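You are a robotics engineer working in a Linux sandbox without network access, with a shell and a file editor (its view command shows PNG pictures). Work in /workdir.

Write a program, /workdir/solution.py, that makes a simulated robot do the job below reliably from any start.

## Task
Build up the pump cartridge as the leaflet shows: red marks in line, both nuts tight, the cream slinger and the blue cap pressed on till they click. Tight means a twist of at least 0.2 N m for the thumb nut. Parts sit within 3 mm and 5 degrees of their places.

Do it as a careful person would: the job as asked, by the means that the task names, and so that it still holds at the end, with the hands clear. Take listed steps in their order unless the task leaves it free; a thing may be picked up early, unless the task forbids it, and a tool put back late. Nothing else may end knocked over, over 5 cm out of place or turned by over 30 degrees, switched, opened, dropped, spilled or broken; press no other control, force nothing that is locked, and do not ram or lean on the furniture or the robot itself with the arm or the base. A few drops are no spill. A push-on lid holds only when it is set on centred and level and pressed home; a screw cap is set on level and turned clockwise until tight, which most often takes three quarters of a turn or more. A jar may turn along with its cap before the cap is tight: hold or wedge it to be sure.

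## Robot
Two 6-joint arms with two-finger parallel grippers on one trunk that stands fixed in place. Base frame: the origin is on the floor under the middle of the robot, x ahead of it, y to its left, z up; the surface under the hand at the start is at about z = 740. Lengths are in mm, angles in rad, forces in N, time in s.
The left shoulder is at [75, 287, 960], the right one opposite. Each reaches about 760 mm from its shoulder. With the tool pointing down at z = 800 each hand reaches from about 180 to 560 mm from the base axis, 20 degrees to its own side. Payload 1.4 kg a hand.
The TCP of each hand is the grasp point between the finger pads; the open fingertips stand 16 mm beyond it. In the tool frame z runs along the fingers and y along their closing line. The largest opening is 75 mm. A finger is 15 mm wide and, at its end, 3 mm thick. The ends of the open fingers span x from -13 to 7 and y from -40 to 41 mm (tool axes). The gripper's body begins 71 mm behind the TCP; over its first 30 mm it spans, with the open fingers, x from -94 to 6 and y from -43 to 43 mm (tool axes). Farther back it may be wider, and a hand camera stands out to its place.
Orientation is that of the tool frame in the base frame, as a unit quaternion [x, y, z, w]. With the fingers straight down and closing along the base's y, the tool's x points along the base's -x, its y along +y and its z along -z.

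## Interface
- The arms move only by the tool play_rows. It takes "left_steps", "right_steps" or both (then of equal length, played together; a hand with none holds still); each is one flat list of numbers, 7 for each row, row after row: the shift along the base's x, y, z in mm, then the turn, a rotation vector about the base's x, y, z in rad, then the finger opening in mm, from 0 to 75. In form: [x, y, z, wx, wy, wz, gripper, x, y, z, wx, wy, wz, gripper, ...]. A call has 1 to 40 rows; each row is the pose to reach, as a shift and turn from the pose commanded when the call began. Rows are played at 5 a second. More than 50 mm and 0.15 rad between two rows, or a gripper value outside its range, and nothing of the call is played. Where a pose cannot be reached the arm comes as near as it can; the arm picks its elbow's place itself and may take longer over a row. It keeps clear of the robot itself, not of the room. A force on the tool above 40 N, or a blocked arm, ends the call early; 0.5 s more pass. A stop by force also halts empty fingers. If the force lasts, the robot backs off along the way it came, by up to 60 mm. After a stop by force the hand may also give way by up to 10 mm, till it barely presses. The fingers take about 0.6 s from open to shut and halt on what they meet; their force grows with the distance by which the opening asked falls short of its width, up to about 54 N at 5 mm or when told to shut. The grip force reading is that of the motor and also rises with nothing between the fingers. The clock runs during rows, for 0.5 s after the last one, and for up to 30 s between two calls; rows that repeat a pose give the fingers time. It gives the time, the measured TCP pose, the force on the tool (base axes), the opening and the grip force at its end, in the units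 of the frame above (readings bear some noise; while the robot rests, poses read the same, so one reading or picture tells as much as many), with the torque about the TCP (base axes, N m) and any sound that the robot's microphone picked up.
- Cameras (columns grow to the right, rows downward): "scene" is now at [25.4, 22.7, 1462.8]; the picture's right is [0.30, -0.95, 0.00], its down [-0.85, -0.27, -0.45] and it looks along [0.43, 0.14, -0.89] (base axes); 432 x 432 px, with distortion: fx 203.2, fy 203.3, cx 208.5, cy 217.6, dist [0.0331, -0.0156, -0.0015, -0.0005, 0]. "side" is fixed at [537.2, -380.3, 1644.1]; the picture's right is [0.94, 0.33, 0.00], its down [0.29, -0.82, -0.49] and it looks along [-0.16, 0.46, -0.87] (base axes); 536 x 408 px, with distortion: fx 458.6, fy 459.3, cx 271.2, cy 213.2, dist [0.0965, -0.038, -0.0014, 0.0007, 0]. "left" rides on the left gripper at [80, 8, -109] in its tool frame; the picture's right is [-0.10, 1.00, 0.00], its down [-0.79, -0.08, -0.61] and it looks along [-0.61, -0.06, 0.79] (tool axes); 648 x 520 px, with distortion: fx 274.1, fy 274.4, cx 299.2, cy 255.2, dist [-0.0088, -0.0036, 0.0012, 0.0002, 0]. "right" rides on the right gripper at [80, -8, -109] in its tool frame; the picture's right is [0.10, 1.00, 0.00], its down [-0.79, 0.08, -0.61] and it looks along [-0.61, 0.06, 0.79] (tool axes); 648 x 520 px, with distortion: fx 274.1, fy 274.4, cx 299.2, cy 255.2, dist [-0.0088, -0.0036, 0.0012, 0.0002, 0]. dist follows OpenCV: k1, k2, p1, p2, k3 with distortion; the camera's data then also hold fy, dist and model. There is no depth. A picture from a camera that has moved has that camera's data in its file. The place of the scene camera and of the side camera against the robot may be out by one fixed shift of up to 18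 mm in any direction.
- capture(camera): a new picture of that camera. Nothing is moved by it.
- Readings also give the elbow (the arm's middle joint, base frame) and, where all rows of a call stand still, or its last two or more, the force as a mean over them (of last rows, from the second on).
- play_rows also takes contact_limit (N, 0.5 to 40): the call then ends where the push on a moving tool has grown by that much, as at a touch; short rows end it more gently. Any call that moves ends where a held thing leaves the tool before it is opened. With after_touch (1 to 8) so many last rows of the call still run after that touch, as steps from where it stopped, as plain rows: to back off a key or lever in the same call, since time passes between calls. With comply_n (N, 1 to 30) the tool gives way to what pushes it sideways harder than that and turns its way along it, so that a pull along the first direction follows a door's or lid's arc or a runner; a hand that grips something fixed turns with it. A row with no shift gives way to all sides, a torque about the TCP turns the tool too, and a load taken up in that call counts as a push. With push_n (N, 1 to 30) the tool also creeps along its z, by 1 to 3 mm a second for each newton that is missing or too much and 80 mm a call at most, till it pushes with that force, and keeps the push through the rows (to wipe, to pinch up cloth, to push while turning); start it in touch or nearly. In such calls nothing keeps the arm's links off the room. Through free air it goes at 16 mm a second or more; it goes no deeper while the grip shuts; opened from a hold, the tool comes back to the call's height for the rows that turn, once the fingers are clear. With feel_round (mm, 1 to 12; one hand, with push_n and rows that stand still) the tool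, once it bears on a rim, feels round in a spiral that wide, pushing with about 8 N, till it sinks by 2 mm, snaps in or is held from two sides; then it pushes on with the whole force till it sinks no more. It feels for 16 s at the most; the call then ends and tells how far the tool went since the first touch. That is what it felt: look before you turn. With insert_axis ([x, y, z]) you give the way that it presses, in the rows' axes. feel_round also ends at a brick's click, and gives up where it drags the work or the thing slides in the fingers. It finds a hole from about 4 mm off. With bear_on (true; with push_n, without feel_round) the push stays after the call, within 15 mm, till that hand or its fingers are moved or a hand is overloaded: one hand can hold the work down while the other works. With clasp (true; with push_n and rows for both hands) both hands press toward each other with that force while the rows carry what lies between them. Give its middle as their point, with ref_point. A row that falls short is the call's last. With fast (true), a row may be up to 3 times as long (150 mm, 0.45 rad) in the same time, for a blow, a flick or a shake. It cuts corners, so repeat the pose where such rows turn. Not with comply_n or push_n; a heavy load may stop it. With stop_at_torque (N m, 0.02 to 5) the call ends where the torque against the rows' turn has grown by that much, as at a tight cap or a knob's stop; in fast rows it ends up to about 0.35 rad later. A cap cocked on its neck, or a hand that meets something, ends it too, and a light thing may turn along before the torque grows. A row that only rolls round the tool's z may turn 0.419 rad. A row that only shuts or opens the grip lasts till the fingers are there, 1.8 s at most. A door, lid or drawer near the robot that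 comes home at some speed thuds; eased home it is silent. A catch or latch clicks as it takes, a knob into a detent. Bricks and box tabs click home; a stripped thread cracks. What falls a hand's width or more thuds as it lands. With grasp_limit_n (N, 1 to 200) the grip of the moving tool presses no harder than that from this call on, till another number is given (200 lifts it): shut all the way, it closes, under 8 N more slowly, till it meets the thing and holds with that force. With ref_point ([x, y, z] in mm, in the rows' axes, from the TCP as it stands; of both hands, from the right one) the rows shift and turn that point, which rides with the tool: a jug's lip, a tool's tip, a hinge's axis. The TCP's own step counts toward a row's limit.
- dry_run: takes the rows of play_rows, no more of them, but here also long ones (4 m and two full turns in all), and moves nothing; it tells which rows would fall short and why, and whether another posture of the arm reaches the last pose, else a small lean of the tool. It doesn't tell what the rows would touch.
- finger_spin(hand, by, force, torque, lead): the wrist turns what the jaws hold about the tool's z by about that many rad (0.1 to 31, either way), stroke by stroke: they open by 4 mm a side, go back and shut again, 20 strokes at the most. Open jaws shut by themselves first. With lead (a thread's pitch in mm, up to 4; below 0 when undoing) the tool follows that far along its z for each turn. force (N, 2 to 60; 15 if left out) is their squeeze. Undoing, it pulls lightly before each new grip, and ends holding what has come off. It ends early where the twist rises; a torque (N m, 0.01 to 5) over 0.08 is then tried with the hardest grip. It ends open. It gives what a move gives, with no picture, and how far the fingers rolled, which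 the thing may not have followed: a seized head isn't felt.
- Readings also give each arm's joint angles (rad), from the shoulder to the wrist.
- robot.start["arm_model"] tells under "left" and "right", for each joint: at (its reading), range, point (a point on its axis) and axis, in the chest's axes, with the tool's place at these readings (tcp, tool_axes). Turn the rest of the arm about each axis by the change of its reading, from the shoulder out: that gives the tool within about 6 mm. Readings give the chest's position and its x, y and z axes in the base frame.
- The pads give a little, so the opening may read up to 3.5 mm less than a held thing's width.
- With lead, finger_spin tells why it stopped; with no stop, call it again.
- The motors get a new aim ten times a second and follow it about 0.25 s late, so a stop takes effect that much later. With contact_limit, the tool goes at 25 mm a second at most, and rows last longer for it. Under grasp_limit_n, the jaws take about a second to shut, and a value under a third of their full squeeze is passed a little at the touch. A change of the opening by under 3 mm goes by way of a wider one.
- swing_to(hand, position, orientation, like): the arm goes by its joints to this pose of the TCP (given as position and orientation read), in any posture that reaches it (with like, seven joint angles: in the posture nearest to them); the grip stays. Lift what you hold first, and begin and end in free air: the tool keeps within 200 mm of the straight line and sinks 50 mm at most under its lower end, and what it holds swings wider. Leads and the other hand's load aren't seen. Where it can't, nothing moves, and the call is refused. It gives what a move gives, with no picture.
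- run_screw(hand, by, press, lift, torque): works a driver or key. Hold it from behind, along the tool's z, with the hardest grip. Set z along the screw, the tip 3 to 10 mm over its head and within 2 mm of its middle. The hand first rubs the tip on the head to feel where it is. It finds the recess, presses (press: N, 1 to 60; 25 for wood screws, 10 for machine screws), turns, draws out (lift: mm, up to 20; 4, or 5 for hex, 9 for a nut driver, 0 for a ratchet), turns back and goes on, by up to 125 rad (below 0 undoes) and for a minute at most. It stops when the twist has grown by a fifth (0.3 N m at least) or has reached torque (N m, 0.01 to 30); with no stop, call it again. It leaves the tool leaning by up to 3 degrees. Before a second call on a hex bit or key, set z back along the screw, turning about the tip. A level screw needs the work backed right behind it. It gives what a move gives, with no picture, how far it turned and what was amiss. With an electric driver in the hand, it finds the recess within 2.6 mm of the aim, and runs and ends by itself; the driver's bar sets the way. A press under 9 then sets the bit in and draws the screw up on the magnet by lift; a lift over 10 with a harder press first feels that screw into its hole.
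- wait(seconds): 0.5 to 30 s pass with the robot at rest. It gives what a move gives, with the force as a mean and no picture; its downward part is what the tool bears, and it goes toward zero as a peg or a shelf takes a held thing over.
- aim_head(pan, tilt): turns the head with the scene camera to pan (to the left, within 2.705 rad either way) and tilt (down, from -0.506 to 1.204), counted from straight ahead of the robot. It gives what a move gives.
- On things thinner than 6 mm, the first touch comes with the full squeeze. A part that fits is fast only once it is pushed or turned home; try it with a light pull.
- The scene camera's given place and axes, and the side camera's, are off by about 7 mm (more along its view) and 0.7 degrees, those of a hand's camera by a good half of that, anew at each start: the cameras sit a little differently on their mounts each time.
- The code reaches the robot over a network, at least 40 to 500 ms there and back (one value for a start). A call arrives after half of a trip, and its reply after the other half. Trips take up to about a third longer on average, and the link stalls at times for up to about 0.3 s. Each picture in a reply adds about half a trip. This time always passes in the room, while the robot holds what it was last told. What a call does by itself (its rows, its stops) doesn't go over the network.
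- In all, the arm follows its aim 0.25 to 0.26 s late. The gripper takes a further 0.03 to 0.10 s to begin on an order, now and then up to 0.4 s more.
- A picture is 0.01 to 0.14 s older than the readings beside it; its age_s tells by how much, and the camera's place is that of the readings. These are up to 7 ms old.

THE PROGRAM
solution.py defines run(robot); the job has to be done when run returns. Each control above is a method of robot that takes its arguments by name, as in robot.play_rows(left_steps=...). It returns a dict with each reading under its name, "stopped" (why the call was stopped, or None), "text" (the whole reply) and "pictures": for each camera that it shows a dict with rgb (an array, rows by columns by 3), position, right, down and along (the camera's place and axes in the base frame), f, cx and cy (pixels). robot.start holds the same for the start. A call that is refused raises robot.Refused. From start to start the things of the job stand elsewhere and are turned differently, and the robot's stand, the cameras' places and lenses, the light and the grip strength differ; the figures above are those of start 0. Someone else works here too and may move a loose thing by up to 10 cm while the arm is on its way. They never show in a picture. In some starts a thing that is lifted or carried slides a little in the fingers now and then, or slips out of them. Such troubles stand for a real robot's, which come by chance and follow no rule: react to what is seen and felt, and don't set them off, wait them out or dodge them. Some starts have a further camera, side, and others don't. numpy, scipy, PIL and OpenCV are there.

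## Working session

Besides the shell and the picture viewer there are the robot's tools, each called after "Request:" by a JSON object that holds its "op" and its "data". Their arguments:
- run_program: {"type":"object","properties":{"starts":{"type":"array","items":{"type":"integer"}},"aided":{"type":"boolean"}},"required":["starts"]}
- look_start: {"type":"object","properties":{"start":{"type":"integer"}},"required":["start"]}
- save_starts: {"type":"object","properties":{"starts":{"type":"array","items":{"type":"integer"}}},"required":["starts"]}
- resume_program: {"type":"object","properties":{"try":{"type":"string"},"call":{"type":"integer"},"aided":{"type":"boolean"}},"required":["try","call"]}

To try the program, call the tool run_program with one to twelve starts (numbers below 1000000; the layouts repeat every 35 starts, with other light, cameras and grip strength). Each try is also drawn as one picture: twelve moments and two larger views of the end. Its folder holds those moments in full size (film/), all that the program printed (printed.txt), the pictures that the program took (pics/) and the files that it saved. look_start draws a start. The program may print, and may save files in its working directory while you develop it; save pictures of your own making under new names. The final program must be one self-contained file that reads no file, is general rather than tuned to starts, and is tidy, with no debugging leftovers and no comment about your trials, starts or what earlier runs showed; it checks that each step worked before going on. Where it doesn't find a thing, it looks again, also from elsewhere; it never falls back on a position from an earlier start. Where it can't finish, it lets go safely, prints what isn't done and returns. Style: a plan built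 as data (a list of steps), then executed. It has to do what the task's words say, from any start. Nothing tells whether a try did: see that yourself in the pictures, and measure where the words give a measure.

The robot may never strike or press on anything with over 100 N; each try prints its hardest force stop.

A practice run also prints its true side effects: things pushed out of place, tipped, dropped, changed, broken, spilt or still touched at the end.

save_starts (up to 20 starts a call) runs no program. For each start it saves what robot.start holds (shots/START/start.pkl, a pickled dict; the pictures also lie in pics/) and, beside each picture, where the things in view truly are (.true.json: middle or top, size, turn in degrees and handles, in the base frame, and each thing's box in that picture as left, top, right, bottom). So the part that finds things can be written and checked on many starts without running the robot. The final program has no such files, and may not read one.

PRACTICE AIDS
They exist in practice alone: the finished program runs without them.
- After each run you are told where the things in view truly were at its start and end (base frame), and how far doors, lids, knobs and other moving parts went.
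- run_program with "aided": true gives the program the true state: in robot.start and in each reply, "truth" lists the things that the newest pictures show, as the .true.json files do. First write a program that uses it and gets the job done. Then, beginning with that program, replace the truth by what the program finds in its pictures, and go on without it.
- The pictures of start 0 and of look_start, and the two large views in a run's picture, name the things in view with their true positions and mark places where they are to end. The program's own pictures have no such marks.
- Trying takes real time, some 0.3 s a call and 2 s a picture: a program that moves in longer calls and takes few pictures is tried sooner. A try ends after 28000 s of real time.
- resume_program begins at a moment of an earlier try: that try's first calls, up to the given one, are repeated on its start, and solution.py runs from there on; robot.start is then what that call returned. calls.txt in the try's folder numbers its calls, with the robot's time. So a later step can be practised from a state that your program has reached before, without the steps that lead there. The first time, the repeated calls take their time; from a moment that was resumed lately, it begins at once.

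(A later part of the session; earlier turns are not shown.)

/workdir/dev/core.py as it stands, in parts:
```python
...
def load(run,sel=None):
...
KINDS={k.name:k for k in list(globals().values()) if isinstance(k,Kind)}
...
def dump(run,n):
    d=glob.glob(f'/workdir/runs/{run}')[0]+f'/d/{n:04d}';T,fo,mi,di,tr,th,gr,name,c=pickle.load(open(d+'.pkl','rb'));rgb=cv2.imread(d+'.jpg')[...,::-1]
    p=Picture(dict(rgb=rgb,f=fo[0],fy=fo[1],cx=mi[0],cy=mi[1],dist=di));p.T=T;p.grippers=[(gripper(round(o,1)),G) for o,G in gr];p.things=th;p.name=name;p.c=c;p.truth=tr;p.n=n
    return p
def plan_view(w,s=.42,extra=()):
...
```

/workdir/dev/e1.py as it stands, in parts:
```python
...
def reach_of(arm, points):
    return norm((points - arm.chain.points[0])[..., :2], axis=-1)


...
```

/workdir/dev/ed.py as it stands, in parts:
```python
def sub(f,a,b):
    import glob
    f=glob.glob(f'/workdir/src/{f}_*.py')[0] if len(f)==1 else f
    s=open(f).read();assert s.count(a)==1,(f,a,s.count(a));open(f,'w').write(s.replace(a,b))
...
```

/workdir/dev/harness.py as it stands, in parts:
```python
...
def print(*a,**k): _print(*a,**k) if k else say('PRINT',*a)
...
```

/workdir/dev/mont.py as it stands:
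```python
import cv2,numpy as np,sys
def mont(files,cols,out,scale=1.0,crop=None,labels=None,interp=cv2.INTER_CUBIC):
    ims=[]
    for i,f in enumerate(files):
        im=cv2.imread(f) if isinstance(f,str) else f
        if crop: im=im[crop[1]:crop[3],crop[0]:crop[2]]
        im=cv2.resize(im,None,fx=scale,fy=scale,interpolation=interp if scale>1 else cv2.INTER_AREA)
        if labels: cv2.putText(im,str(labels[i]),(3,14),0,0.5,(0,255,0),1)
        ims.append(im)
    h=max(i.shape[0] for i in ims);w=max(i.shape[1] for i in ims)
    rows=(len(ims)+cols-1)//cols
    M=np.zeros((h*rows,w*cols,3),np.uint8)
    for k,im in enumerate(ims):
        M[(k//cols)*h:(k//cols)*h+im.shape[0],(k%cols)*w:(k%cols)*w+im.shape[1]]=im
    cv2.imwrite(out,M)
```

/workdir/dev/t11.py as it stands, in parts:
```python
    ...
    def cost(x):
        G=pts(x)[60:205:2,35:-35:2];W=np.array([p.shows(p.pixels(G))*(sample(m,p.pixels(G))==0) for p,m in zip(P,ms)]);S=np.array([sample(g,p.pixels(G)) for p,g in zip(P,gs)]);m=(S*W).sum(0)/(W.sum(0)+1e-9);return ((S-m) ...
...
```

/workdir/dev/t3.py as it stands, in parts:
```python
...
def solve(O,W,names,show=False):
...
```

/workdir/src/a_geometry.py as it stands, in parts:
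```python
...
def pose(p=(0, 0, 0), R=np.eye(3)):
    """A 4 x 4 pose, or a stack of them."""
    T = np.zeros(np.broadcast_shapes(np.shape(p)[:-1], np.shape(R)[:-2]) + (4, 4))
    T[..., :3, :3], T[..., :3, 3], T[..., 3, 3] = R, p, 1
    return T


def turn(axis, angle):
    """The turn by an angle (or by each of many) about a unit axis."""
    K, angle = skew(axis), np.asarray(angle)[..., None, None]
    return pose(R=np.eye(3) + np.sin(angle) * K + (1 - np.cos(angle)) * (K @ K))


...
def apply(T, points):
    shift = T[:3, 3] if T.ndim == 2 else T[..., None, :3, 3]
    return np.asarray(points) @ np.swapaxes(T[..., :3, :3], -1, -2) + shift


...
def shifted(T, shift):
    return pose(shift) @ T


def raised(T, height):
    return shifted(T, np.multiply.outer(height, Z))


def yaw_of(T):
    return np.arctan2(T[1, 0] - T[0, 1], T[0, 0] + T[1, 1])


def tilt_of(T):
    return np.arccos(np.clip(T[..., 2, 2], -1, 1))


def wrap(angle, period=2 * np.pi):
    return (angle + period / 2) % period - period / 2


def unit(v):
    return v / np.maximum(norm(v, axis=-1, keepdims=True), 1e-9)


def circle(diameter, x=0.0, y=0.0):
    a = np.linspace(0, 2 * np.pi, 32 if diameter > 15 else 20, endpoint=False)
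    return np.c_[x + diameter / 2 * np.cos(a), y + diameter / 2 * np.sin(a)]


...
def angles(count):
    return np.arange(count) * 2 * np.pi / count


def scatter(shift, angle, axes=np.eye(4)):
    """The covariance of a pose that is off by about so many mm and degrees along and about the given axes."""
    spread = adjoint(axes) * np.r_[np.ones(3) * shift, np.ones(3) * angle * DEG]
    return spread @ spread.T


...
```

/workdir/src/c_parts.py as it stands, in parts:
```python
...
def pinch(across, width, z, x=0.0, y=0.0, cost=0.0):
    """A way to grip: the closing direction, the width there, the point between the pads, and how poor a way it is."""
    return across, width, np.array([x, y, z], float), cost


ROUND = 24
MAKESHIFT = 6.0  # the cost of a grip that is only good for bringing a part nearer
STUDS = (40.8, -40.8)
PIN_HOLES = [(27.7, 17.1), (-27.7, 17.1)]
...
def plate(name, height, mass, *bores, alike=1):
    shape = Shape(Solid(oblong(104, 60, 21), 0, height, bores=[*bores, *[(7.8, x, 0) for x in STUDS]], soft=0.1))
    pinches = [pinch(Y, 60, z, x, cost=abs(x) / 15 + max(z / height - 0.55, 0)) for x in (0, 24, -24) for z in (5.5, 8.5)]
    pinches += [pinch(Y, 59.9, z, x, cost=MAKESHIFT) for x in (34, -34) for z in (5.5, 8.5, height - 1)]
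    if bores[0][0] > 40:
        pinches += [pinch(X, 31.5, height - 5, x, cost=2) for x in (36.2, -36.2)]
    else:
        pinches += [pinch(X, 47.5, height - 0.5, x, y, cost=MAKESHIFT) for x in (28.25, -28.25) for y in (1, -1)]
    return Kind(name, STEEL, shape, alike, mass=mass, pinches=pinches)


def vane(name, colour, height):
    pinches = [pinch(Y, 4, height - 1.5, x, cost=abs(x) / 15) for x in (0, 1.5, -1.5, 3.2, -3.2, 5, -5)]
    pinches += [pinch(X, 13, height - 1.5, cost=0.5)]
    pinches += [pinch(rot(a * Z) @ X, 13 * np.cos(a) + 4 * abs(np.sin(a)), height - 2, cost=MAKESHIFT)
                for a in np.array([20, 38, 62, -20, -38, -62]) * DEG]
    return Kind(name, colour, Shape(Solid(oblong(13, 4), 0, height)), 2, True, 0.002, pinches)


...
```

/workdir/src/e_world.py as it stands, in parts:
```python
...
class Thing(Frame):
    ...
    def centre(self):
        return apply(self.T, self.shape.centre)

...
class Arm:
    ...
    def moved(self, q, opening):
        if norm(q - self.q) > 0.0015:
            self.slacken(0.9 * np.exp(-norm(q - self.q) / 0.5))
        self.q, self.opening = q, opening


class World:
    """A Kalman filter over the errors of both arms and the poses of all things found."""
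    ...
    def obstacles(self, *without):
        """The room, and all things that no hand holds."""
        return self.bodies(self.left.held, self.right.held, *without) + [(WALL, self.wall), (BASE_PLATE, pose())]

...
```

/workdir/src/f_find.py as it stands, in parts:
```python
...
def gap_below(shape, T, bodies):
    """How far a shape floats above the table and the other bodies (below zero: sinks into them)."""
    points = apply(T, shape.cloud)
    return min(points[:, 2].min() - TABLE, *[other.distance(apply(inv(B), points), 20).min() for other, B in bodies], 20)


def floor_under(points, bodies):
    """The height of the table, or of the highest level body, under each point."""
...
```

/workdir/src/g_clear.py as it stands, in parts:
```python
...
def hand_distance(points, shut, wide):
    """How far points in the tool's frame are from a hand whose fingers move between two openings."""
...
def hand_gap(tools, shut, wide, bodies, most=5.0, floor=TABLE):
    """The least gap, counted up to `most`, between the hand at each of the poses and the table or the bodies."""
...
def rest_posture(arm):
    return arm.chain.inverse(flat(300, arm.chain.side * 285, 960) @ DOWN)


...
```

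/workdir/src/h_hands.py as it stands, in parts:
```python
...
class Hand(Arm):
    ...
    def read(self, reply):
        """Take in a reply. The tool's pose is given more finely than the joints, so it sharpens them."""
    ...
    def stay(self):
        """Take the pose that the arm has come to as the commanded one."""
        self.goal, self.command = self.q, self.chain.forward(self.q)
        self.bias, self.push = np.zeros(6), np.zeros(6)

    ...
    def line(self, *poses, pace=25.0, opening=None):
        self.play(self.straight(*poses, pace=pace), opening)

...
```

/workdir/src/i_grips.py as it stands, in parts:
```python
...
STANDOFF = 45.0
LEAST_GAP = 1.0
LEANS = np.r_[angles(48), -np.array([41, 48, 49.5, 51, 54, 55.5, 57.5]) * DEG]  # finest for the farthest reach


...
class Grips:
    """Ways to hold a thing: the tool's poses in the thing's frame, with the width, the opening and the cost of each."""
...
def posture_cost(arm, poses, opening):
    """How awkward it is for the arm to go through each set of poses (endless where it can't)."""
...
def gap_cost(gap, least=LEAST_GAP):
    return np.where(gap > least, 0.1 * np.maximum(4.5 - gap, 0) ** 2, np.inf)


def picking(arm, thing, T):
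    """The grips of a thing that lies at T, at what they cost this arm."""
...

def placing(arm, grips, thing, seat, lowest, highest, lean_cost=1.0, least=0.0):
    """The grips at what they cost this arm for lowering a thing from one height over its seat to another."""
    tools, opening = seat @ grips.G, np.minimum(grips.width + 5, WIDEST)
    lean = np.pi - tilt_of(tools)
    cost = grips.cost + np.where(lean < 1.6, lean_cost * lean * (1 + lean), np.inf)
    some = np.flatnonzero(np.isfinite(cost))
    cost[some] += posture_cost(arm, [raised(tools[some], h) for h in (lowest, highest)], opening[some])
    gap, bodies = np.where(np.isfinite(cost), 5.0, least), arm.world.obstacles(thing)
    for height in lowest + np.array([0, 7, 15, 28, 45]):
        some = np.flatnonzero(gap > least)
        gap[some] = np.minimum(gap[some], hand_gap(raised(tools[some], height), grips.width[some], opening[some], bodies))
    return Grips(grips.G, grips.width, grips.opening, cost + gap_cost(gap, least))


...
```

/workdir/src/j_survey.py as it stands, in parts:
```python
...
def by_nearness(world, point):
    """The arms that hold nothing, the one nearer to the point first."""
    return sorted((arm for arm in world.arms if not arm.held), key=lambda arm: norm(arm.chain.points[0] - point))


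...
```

```bash
cd /workdir/dev; cat > mk_layouts.py <<'E'
from core import *
import json
names={'clamp washer':'washer','cartridge stand':'stand'};out={}
for L in range(35):
    w=pickle.load(open(f'sv{105+L}.pkl','rb'))[0] if L<24 else pickle.load(open(sorted(glob.glob(f'../runs/028_start{105+L}/ck_*'))[0],'rb'))[0].world
    tr={}
    for p in glob.glob(f'../shots/{L}/pics/*.true.json'):
        for t in json.load(open(p))['things']: tr[t['name'],tuple(t['centre'])]=t
    tr=[t for t in tr.values() if names.get(t['name'],t['name']) in KINDS];pairs=[];miss=[]
    for t in tr:
        k=KINDS[names.get(t['name'],t['name'])];c=[h for h in w.all(k) if norm(h.centre-t['centre'])<35]
        (pairs.append((c[0],t)) if c else miss.append((k,t)))
    F=lambda p:np.c_[np.ones(len(p)),(np.array(p)[:,:2]-(400,100))/300]
    A=F([h.centre for h,t in pairs]);d=np.array([t['centre']-h.centre for h,t in pairs]);C=np.linalg.solve(A.T@A+.05*np.eye(3),A.T@d)
    things=[]
    for h in w.things:
        m=[t for g,t in pairs if g is h]
        if not m and h.kind in (PIN,WASHER,LONG_VANE,SHORT_VANE,*PLATES,*ROTORS): continue
        T=h.T.copy()
        if abs(T[2,2])>.997: T=pose(T[:3,3],rot(np.cross(T[:3,2]*np.sign(T[2,2]),Z))@T[:3,:3])
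        if m: T=shifted(T,m[0]['centre']-apply(T,h.shape.centre))
        else: T=shifted(T,(F([h.centre])@C)[0]*(1,1,0))
        if not m or h.kind is STAND: T=raised(T,TABLE-(apply(T,h.shape.corners)[:,2].min() if h.kind is not STAND else T[2,3]))
        things.append((h.kind.name,T))
    for k,t in miss:
        B=[(KINDS[n].shape,T) for n,T in things];c=[pose(np.array(t['centre']))@turn(Z,a)@turn(Y,t['tilt']*DEG)@turn(Z,t['yaw']*DEG-a)@pose(-k.shape.centre) for a in angles(48)]
        things.append((k.name,max(c,key=lambda T:gap_below(k.shape,T,B))))
    lack=[k.name for ks in LOOSE_PARTS for k in set(ks) if sum(n==k.name for n,_ in things)!=ks.count(k)]
    if miss or lack: print(L,'survey missed',[k.name for k,_ in miss],'still lacking',lack)
    out[L]=things,w.wall,w.bench
pickle.dump(out,open('layouts.pkl','wb'))
E
python mk_layouts.py; cat >> core.py <<'E'
def layout(L):
    things,wall,bench=pickle.load(open('/workdir/dev/layouts.pkl','rb'))[L];w=World(None);w.wall,w.bench=wall,bench
    for n,T in things: w.add(KINDS[n],T,scatter(1,1))
    for a in w.arms: a.moved(rest_posture(a),30);a.stay()
    return w
E
cat > t24.py <<'E'
from core import *
for L in map(int,sys.argv[1:]) if sys.argv[1:] else range(35):
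    w=layout(L)
    for st in PLAN:
        c=[(min(picking(a,t,t.T).cost.min() for a in w.arms),k,t) for k,t in enumerate(w.all(st.kind))]
        if not c: continue
        c,_,t=min(c);a=by_nearness(w,t.centre)[0];d=t.centre-a.chain.points[0]
        if c>3: print(L,t.kind.name,t.centre.round(),'tilt',round(tilt_of(t.T)/DEG),'r',round(reach_of(a,t.centre)),'skew',round(wrap(yaw_of(t.T)-np.arctan2(d[1],d[0]),np.pi)/DEG),round(c,1),flush=True)
        w.things.remove(t)
E
(python t24.py $(seq 0 17) > /tmp/a &  python t24.py $(seq 18 34) > /tmp/b; wait; cat /tmp/a /tmp/b)
```

```text
0 survey missed ['middle plate', 'end cover'] still lacking []
2 survey missed ['middle plate', 'end cover'] still lacking []
3 survey missed ['middle plate'] still lacking []
11 survey missed ['middle plate', 'end cover'] still lacking []
12 survey missed ['tall rotor'] still lacking []
13 survey missed ['middle plate', 'end cover'] still lacking []
15 survey missed ['middle plate'] still lacking []
16 survey missed ['thin stator ring'] still lacking []
20 survey missed [] still lacking ['short vane']
21 survey missed ['middle plate', 'end cover'] still lacking []
22 survey missed ['middle plate'] still lacking []
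25 survey missed ['end cover', 'dowel pin'] still lacking []
27 survey missed ['short rotor'] still lacking []
31 survey missed ['dowel pin', 'dowel pin'] still lacking []
32 survey missed ['dowel pin'] still lacking []
33 survey missed [] still lacking ['short vane']
34 survey missed ['short vane'] still lacking []
0 thumb nut [531. -85. 749.] tilt 0 r 518 skew -25 inf
1 thumb nut [ 399. -285.  749.] tilt 0 r 339 skew 0 inf
2 thumb nut [485. -72. 749.] tilt 0 r 482 skew -32 inf
3 middle plate [637. 591. 754.] tilt 18 r 646 skew 84 inf
4 middle plate [726. 581. 755.] tilt 12 r 723 skew -22 inf
4 thumb nut [ 537. -105.  749.] tilt 0 r 515 skew -19 inf
5 slinger [558. -65. 746.] tilt 0 r 551 skew -24 inf
6 thumb nut [ 367. -103.  749.] tilt 0 r 365 skew -30 inf
6 red valve [ 755. -132.  750.] tilt 0 r 715 skew -15 inf
7 thumb nut [ 590. -105.  749.] tilt 0 r 565 skew -21 inf
8 slinger [491. -20. 746.] tilt 0 r 514 skew -38 inf
9 end cover [571. 491. 755.] tilt 16 r 546 skew 72 6.1
11 thumb nut [492. -94. 749.] tilt 0 r 479 skew -27 inf
12 end cover [589. 439. 754.] tilt 12 r 547 skew 83 6.1
12 thumb nut [ 516. -115.  749.] tilt 0 r 492 skew -20 inf
12 slinger [ 562. -130.  746.] tilt 0 r 530 skew -20 inf
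13 thumb nut [ 468. -106.  749.] tilt 0 r 452 skew -23 inf
15 middle plate [672. 474. 757.] tilt 24 r 636 skew 64 inf
15 thumb nut [706.  23. 749.] tilt 0 r 703 skew 22 inf
16 thin stator ring [625. 676. 757.] tilt 10 r 679 skew -43 inf
16 thumb nut [435. -27. 749.] tilt 0 r 464 skew -35 inf
17 slinger [ 495. -155.  746.] tilt 0 r 459 skew -17 inf
18 thin stator ring [615. 620. 757.] tilt 0 r 641 skew 67 inf
18 thumb nut [ 591. -243.  749.] tilt 0 r 534 skew -6 inf
18 thumb nut [628. -11. 749.] tilt 0 r 637 skew -29 inf
19 thumb nut [ 507. -144.  749.] tilt 0 r 473 skew -18 inf
22 middle plate [670. 542. 753.] tilt 17 r 656 skew -62 inf
22 slinger [ 579. -115.  746.] tilt 0 r 550 skew -22 inf
23 middle plate [639. 630. 755.] tilt 0 r 666 skew 56 inf
23 short rotor [713. 606. 762.] tilt 0 r 721 skew 26 inf
23 slinger [702. -25. 746.] tilt 0 r 698 skew -25 inf
24 thumb nut [617. -89. 749.] tilt 180 r 595 skew -36 inf
27 thin stator ring [628. 650. 757.] tilt 19 r 667 skew -48 inf
27 slinger [606.  21. 746.] tilt 0 r 613 skew 28 inf
28 middle plate [413. 686. 745.] tilt 0 r 523 skew -55 6.0
29 thumb nut [ 357. -278.  749.] tilt 0 r 297 skew -4 inf
31 middle plate [659. 637. 745.] tilt 0 r 687 skew -36 inf
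34 middle plate [344. 570. 745.] tilt 0 r 392 skew -45 6.0
```

```bash
cd /workdir/dev; python - <<'E'
s=open('mk_layouts.py').read()
s=s.replace("T=raised(T,TABLE-(apply","T=raised(T,floor_under(apply(T,h.shape.centre)[None],[(KINDS[n].shape,B) for n,B in things[2:4]])[0]-(apply")
open('mk_layouts.py','w').write(s)
E
python mk_layouts.py >/dev/null; (python t24.py $(seq 0 17) > /tmp/a &  python t24.py $(seq 18 34) > /tmp/b; wait; cat /tmp/a /tmp/b); grep -n "def plan_view" -A14 core.py
```

```text
3 middle plate [637. 591. 754.] tilt 18 r 646 skew 84 inf
4 middle plate [726. 581. 755.] tilt 12 r 723 skew -22 inf
6 red valve [ 755. -132.  750.] tilt 0 r 715 skew -15 inf
9 end cover [571. 491. 755.] tilt 16 r 546 skew 72 6.1
12 end cover [589. 439. 754.] tilt 12 r 547 skew 83 6.1
15 middle plate [672. 474. 757.] tilt 24 r 636 skew 64 inf
15 thumb nut [706.  23. 749.] tilt 0 r 703 skew 22 inf
16 thin stator ring [625. 676. 757.] tilt 10 r 679 skew -43 inf
18 thin stator ring [615. 620. 757.] tilt 0 r 641 skew 67 inf
22 middle plate [670. 542. 753.] tilt 17 r 656 skew -62 inf
23 middle plate [639. 630. 755.] tilt 0 r 666 skew 56 inf
23 short rotor [713. 606. 762.] tilt 0 r 721 skew 26 inf
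23 slinger [702. -25. 746.] tilt 0 r 698 skew -25 inf
24 thumb nut [617. -89. 749.] tilt 180 r 595 skew -36 inf
27 thin stator ring [628. 650. 757.] tilt 19 r 667 skew -48 inf
28 middle plate [413. 686. 745.] tilt 0 r 523 skew -55 6.0
31 middle plate [659. 637. 745.] tilt 0 r 687 skew -36 inf
34 middle plate [344. 570. 745.] tilt 0 r 392 skew -45 6.0
71:def plan_view(w,s=.42,extra=()):
72-    im=np.full((int(760*s),int(1300*s),3),255,'uint8');px=lambda p:np.round(np.c_[(800-p[:,1])*s,(860-p[:,0])*s]).astype(np.int32)
73-    for y in (300,-300):
74-        for r in (440,): cv2.circle(im,tuple(px(np.array([[60,y]]))[0].tolist()),int(r*s),(200,200,200))
75-    col={WOOD:(150,200,230),STEEL:(130,130,130),WHITE:(225,225,225),NAVY:(120,60,20),BLACK:(0,0,0),BROWN:(20,40,110),BRASS:(0,160,200),CREAM:(0,200,0),BLUE:(255,0,0),RED:(0,0,255)}
76-    for t in w.things: cv2.fillConvexPoly(im,cv2.convexHull(px(apply(t.T,t.shape.corners))),col[t.kind.colour])
77-    for sh,T in extra: cv2.polylines(im,[cv2.convexHull(px(apply(T,sh.corners)))],True,(255,0,255))
78-    return im
79-def layout(L):
80-    things,wall,bench=pickle.load(open('/workdir/dev/layouts.pkl','rb'))[L];w=World(None);w.wall,w.bench=wall,bench
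81-    for n,T in things: w.add(KINDS[n],T,scatter(1,1))
82-    for a in w.arms: a.moved(rest_posture(a),30);a.stay()
83-    return w
```

```bash
cd /workdir/dev; cat > t32.py <<'E'
from core import *
ims=[];H=[(3,637,591),(4,726,581),(6,755,-132),(15,672,474),(15,706,23),(16,625,676),(18,615,620),(22,670,542),(23,670,620),(23,702,-25),(24,617,-89),(27,628,650),(28,413,686),(31,659,637),(34,344,570)]
for L,x,y in H:
    w=layout(L);s=.62;im=plan_view(w,s);px=lambda x,y:(int((800-y)*s),int((860-x)*s));sy=300*np.sign(y-30)
    cv2.circle(im,px(60,sy),int(718*s),(0,0,255));cv2.line(im,px(60,sy),px(x,y),(0,160,0))
    im=np.pad(im,((200,200),(200,200),(0,0)),constant_values=255);u,v=px(x,y);im=im[v+130:v+390,u+80:u+320].copy();cv2.putText(im,str(L),(3,16),0,.6,(0,0,0));im[:,-1]=im[-1]=0;ims.append(im)
cv2.imwrite('../v/a.png',np.vstack([np.hstack(ims[i:i+5]) for i in range(0,15,5)]))
E
python t32.py
```

```text
(no output)
```

View /workdir/v/a.png

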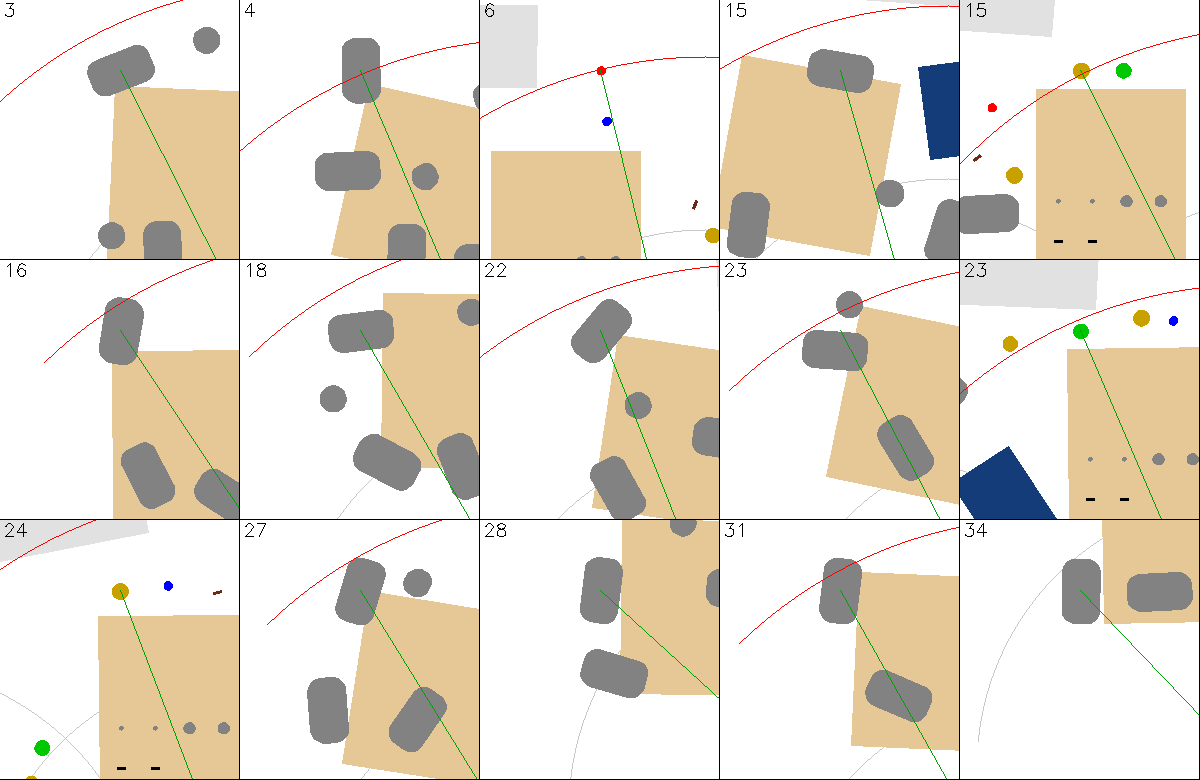

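```bash
cd /workdir; sed -n 1,22p src/a_geometry.py; grep -n "^def \|^class \|    def " src/a_geometry.py | awk -F'def |class ' '{printf "%s ", $2}'; echo; grep -n "def distance" -A13 src/a_geometry.py; grep -n "def cloud" -A12 src/a_geometry.py; cat dev/ed.py
```

```text
from contextlib import suppress
from dataclasses import dataclass, field
from functools import cached_property, lru_cache
from itertools import islice, pairwise, product

import cv2
import numpy as np
from scipy.sparse.csgraph import dijkstra
from scipy.spatial.distance import cdist
from scipy.spatial.transform import Rotation

# ---------------------------------------------------------------- geometry

DEG = np.pi / 180
X, Y, Z = np.eye(3)
norm = np.linalg.norm


def rot(vector):
    return Rotation.from_rotvec(vector).as_matrix()


rot(vector): rotvec(R): pose(p=(0, 0, 0), R=np.eye(3)): turn(axis, angle): flat(x, y, z, yaw=0.0): inv(T): apply(T, points): twist(d): untwist(T): skew(v): adjoint(T): between(A, B, shares): shifted(T, shift): raised(T, height): yaw_of(T): tilt_of(T): wrap(angle, period=2 * np.pi): unit(v): circle(diameter, x=0.0, y=0.0): oblong(length, width, radius=0.0, x=0.0, y=0.0): angles(count): scatter(shift, angle, axes=np.eye(4)): rim(outline, z, step): Solid: __init__(self, outline, z0, z1, top=None, bores=(), pits=(), sockets=(), soft=0.15): _list_edges(self, outlines, hollows): add(points, kind, one, other): edges(self, eye): hides(self, points, eye, grow): distance(self, points): Shape: __init__(self, *solids): cloud(self): hull(self): edges(self, eye): hides(self, points, eye, grow): distance(self, points, most): 
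205:    def distance(self, points):
206-        """How far points lie outside the solid (below zero: inside)."""
207-        out = points @ self.planes.T - self.limits
208-        side, end = out[:, :-2].max(1), out[:, -2:].max(1)
209-        for diameter, x, y in self.bores:
210-            side = np.maximum(side, diameter / 2 - np.hypot(points[:, 0] - x, points[:, 1] - y))
211-        return np.where((side > 0) & (end > 0), np.hypot(side, end), np.maximum(side, end))
212-
213-
214-class Shape:
215-    """Several solids in one frame."""
216-
217-    def __init__(self, *solids):
218-        self.solids = solids
--
248:    def distance(self, points, most):
249-        """How far each point is from the shape, counted up to `most`."""
250-        found = np.full(points.shape[:-1], float(most))
251-        for solid in self.solids:
252-            near = np.all(np.abs(points - solid.centre) < np.ptp(solid.corners, axis=0) / 2 + most, axis=-1)
253-            if near.any():
254-                found[near] = np.minimum(found[near], solid.distance(points[near]))
255-        return found
225:    def cloud(self):
226-        """Points along all edges, a few mm apart."""
227-        points = np.vstack([self.corners, *[solid.all_edges[:, :3] for solid in self.solids]])
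228-        return points[np.unique(np.round(points / (1 + self.radius / 30)), axis=0, return_index=True)[1]]
229-
230-    @cached_property
231-    def hull(self):
232-        """One plain solid round the whole."""
233-        if len(self.corners) == 8:
234-            return self.solids[0]
235-        size = np.ptp(self.corners, axis=0)
236-        return Solid(oblong(*size[:2], 0, *self.centre[:2]), *(self.centre[2] + size[2] * np.array([-0.5, 0.5])))
237-
def sub(f,a,b):
    import glob
    f=glob.glob(f'/workdir/src/{f}_*.py')[0] if len(f)==1 else f
    s=open(f).read();assert s.count(a)==1,(f,a,s.count(a));open(f,'w').write(s.replace(a,b))
def swap(f,name,new):
    """replace a top-level def/class or a method by new text"""
    import glob,ast
    f=glob.glob(f'/workdir/src/{f}_*.py')[0];s=open(f).read();n=ast.parse(s)
    for p in name.split('.'): n,=[x for x in n.body if getattr(x,'name','')==p]
    L=s.split('\n');a=min([n.lineno]+[d.lineno for d in n.decorator_list])
    open(f,'w').write('\n'.join(L[:a-1]+(new.strip('\n').split('\n') if new else [])+L[n.end_lineno+(0 if new else 1 if '.' in name else 2):]))
```

```bash
cd /workdir/dev; python - <<'E'
from ed import *
sub('a','''    @cached_property
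    def hull(self):''','''    @cached_property
    def skin(self):
        """Points all over the surface, and the way that it faces at each."""
        step = 0.8 + self.radius / 35
        grid = np.meshgrid(*map(np.arange, self.corners.min(0) - step / 2, self.corners.max(0) + step, [step] * 3))
        points = np.reshape(grid, (3, -1)).T
        points = points[np.abs(self.distance(points, 5) - step / 2) < step / 2]
        distance = self.distance(points, 5)[:, None]
        normals = unit(self.distance(points[:, None] + 0.01 * np.eye(3), 5) - distance)
        return points - distance * normals, normals

    @cached_property
    def hull(self):''')
sub('i','''def placing(arm''','''def hold_cost(kind, G, opening):
    """How poorly fingers that close from this opening at each of these poses would hold a part."""
    points, normals = kind.shape.skin
    local = apply(inv(G), points).astype(np.float32)
    x, y, z = np.moveaxis(local, -1, 0)
    depth = np.minimum.reduce([TIP - z, 7 - x, 0.76 * (x - np.interp(z, CUTS[0], CUTS[1]))])
    cost = gap_cost(hand_distance(local, opening[:, None], opening[:, None]).min(1) + 1)
    for margin in (0, 2, 4):
        between_pads, touches = (depth > margin) & (np.abs(y) < opening[:, None] / 2), []
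        for side in (1, -1):
            out = np.where(between_pads, side * y, -99)
            share = np.exp(2.5 * (out - out.max(1, keepdims=True)))
            share /= share.sum(1, keepdims=True)
            on_flat = np.clip(((share * depth).sum(1, keepdims=True) - margin - 1) / 2, 0, 1)
            touches.append((share @ points, unit((1 - on_flat) * (share @ normals) + on_flat * side * G[:, :3, 1])))
        (one, facing), (other, opposite) = touches
        line = unit(one - other + 1e-3)
        wedge, skewed = norm(facing + opposite, axis=1), norm(line - (facing - opposite) / 2, axis=1)
        swing = kind.mass * norm(np.cross(kind.shape.centre - one, line), axis=1) / 25
        cost += np.where(between_pads.any(1), np.minimum(3 * wedge ** 2 + 2 * skewed ** 2 + swing ** 2, 3), 3)
    return cost


def improvised(arm, thing):
    """Grips of any slant for a part that lies too far off or too hemmed in for the usual ones, bred from random ones."""
    points, normals = thing.shape.skin
    outward, count = thing.centre - arm.chain.points[0], 30000
    traits = RANDOM.uniform((-0.9, 0, -1.2, 0, 0, 0, 12), (0.9, 1.15, 1.2, 0, 0, 0, WIDEST), (count, 7))
    traits[:, 6] = np.minimum(traits[:, 6], 2 * thing.shape.radius + 12)
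    bodies, kept, costs = arm.world.obstacles(thing), traits[:0], np.zeros(0)

    def tools(traits):
        yaw, lean, roll = traits[:, :3].T
        return (pose(traits[:, 3:6]) @ turn(Z, np.arctan2(outward[1], outward[0]) + yaw) @ turn(Y, -lean) @ DOWN
                @ turn(Z, roll) @ pose(-PAD))

    touched, across = RANDOM.integers(len(points), size=count), tools(traits)[:, :3, 1]
    facing = (normals[touched] @ thing.T[:3, :3].T * across).sum(1)
    traits[:, 3:6] = apply(thing.T, points[touched]) - (np.sign(facing) * (traits[:, 6] / 2 - 5))[:, None] * across
    traits = traits[np.abs(facing) > 0.7]
    for stray in np.linspace(1.5, 0.3, 8):
        traits = traits[np.isfinite(posture_cost(arm, [tools(traits)], traits[:, 6]))][:3000]
        traits = traits[hand_gap(tools(traits), traits[:, 6], traits[:, 6], [thing.body], 1) > 0][:500]
        T, opening = tools(traits), traits[:, 6]
        gap = hand_gap(T, opening - 12, opening, bodies)
        cost = np.minimum(gap_cost(gap), 3 + np.abs(gap - LEAST_GAP) / 2) + hold_cost(thing.kind, inv(thing.T) @ T, opening)
        cost += posture_cost(arm, [T, T @ pose(-STANDOFF * Z), raised(T, 30)], opening)
        order = np.argsort(np.r_[costs, cost])[:25]
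        kept, costs = np.r_[kept, traits][order], np.r_[costs, cost][order]
        traits = np.repeat(kept, 16, 0)
        traits = traits + stray * RANDOM.normal(0, (0.07, 0.04, 0.09, 2, 2, 1.2, 2), traits.shape)
        traits[:, 6] = np.clip(traits[:, 6], 12, WIDEST)
    return Grips(inv(thing.T) @ tools(kept), kept[:, 6] - 10, kept[:, 6], np.where(costs < 8, MAKESHIFT + costs, np.inf))


def placing(arm''')
sub('c','''    pinches += [pinch(Y, 59.9, z, x, cost=MAKESHIFT) for x in (34, -34) for z in (5.5, 8.5, height - 1)]
''','')
sub('c','''    else:
        pinches += [pinch(X, 47.5, height - 0.5, x, y, cost=MAKESHIFT) for x in (28.25, -28.25) for y in (1, -1)]
''','')
sub('c','''    pinches += [pinch(rot(a * Z) @ X, 13 * np.cos(a) + 4 * abs(np.sin(a)), height - 2, cost=MAKESHIFT)
                for a in np.array([20, 38, 62, -20, -38, -62]) * DEG]
''','')
sub('c','''MAKESHIFT = 6.0  # the cost of a grip that is only good for bringing a part nearer
''','')
sub('i','''LEAST_GAP = 1.0
''','''LEAST_GAP = 1.0
MAKESHIFT = 50.0  # the cost of a grip that is only good for bringing a part nearer
''')
E
cat > t33.py <<'E'
from core import *
R=[]
for L in map(int,sys.argv[2:]):
    w=layout(L)
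    for st in PLAN:
        c=[(min(picking(a,t,t.T).cost.min() for a in w.arms),k,t) for k,t in enumerate(w.all(st.kind))]
        if not c: continue
        c,_,t=min(c);a=by_nearness(w,t.centre)[0]
        if c>9:
            t0=time.time();gs=improvised(a,t);t0=time.time()-t0
            if not len(gs): print(L,t.kind.name,'none');continue
            g=gs[0];T=t.T@g.G;R.append((L,[(h.kind.name,h.T) for h in w.things],t.centre,T,g.opening))
            print(L,t.kind.name,'r',round(reach_of(a,t.centre)),f'cost {g.cost-MAKESHIFT:.1f} hold {hold_cost(t.kind,g.G[None],gs.opening[:1])[0]:.1f} gap {hand_gap(T[None],g.opening-12,g.opening,w.obstacles(t))[0]:.1f} open {g.opening:.0f} lean {180-tilt_of(T)/DEG:.0f} roll {np.arcsin(T[2,1])/DEG:.0f}',apply(g.G,PAD).round(),g.G[:3,1].round(1),f'{t0:.0f}s',flush=True)
        w.things.remove(t)
pickle.dump(R,open(sys.argv[1],'wb'))
E
(python t33.py /tmp/a.pkl 3 4 6 9 12 15 16 18 > /tmp/a 2>&1 &  python t33.py /tmp/b.pkl 22 23 24 27 28 31 34 > /tmp/b 2>&1; wait; cat /tmp/a /tmp/b)
```

```text
3 middle plate r 646 cost 2.4 hold 2.4 gap 4.8 open 52 lean 61 roll -61 [35. 22. 19.] [ 0.1  0.2 -1. ] 3s
4 middle plate r 723 cost 4.0 hold 3.9 gap 3.2 open 46 lean 52 roll -48 [ 41. -12.  17.] [ 0.5 -0.1 -0.8] 2s
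6 red valve r 715 cost 1.3 hold 1.1 gap 3.8 open 43 lean 57 roll -22 [ 5. -6. 19.] [-0.5  0.8 -0.4] 1s
9 end cover r 546 cost 3.1 hold 3.1 gap 5.0 open 56 lean 68 roll -65 [40. 15. 23.] [ 0.2  0.1 -1. ] 3s
12 end cover r 547 cost 3.5 hold 3.5 gap 4.5 open 61 lean 23 roll -10 [-30.  -7.   7.] [-0.9 -0.2 -0.3] 2s
15 middle plate r 636 cost 2.9 hold 2.2 gap 1.9 open 35 lean 63 roll -61 [-33.  23.  15.] [-0.   0.1 -1. ] 2s
15 thumb nut r 703 cost 0.7 hold 0.1 gap 2.9 open 41 lean 54 roll 2 [ 3.  3. 13.] [0.6 0.8 0. ] 1s
16 thin stator ring r 679 cost 0.6 hold 0.6 gap 5.0 open 52 lean 43 roll -21 [ 37. -13.   7.] [ 0.8 -0.3 -0.5] 2s
18 thin stator ring r 641 cost 0.4 hold 0.4 gap 5.0 open 46 lean 39 roll 2 [-39. -12.   8.] [-0.9 -0.4  0. ] 2s
22 middle plate r 656 cost 3.1 hold 2.9 gap 3.2 open 44 lean 44 roll -41 [-39. -20.  11.] [-0.3 -0.5 -0.8] 3s
23 middle plate r 666 cost 0.8 hold 0.4 gap 2.6 open 57 lean 53 roll -25 [ 2.  7. 11.] [ 0.   0.9 -0.4] 2s
23 short rotor r 721 cost 0.5 hold 0.1 gap 4.0 open 52 lean 58 roll -0 [ 4. 13. 39.] [ 0.3  1.  -0. ] 2s
23 slinger r 698 cost inf hold 0.6 gap -8.2 open 49 lean 52 roll 4 [-2. 11.  8.] [-0.5  0.9  0.1] 1s
24 thumb nut r 595 cost 0.8 hold 0.4 gap 2.5 open 48 lean 29 roll -0 [ 0.  0. 10.] [0.7 0.8 0. ] 2s
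27 thin stator ring r 667 cost 0.8 hold 0.6 gap 3.2 open 61 lean 39 roll -22 [-29.   3.  13.] [-0.9 -0.1 -0.4] 2s
28 middle plate r 523 cost 3.7 hold 0.1 gap -0.1 open 75 lean 10 roll 0 [ 2. -3.  4.] [-0.  1.  0.] 2s
31 middle plate r 687 cost 7.3 hold 7.2 gap 3.7 open 54 lean 49 roll -18 [-33.   1.  19.] [-0.9 -0.  -0.3] 2s
34 middle plate r 392 cost 2.5 hold 1.9 gap 2.2 open 69 lean 3 roll -1 [-33.   3.   6.] [-0.  1. -0.] 2s
```

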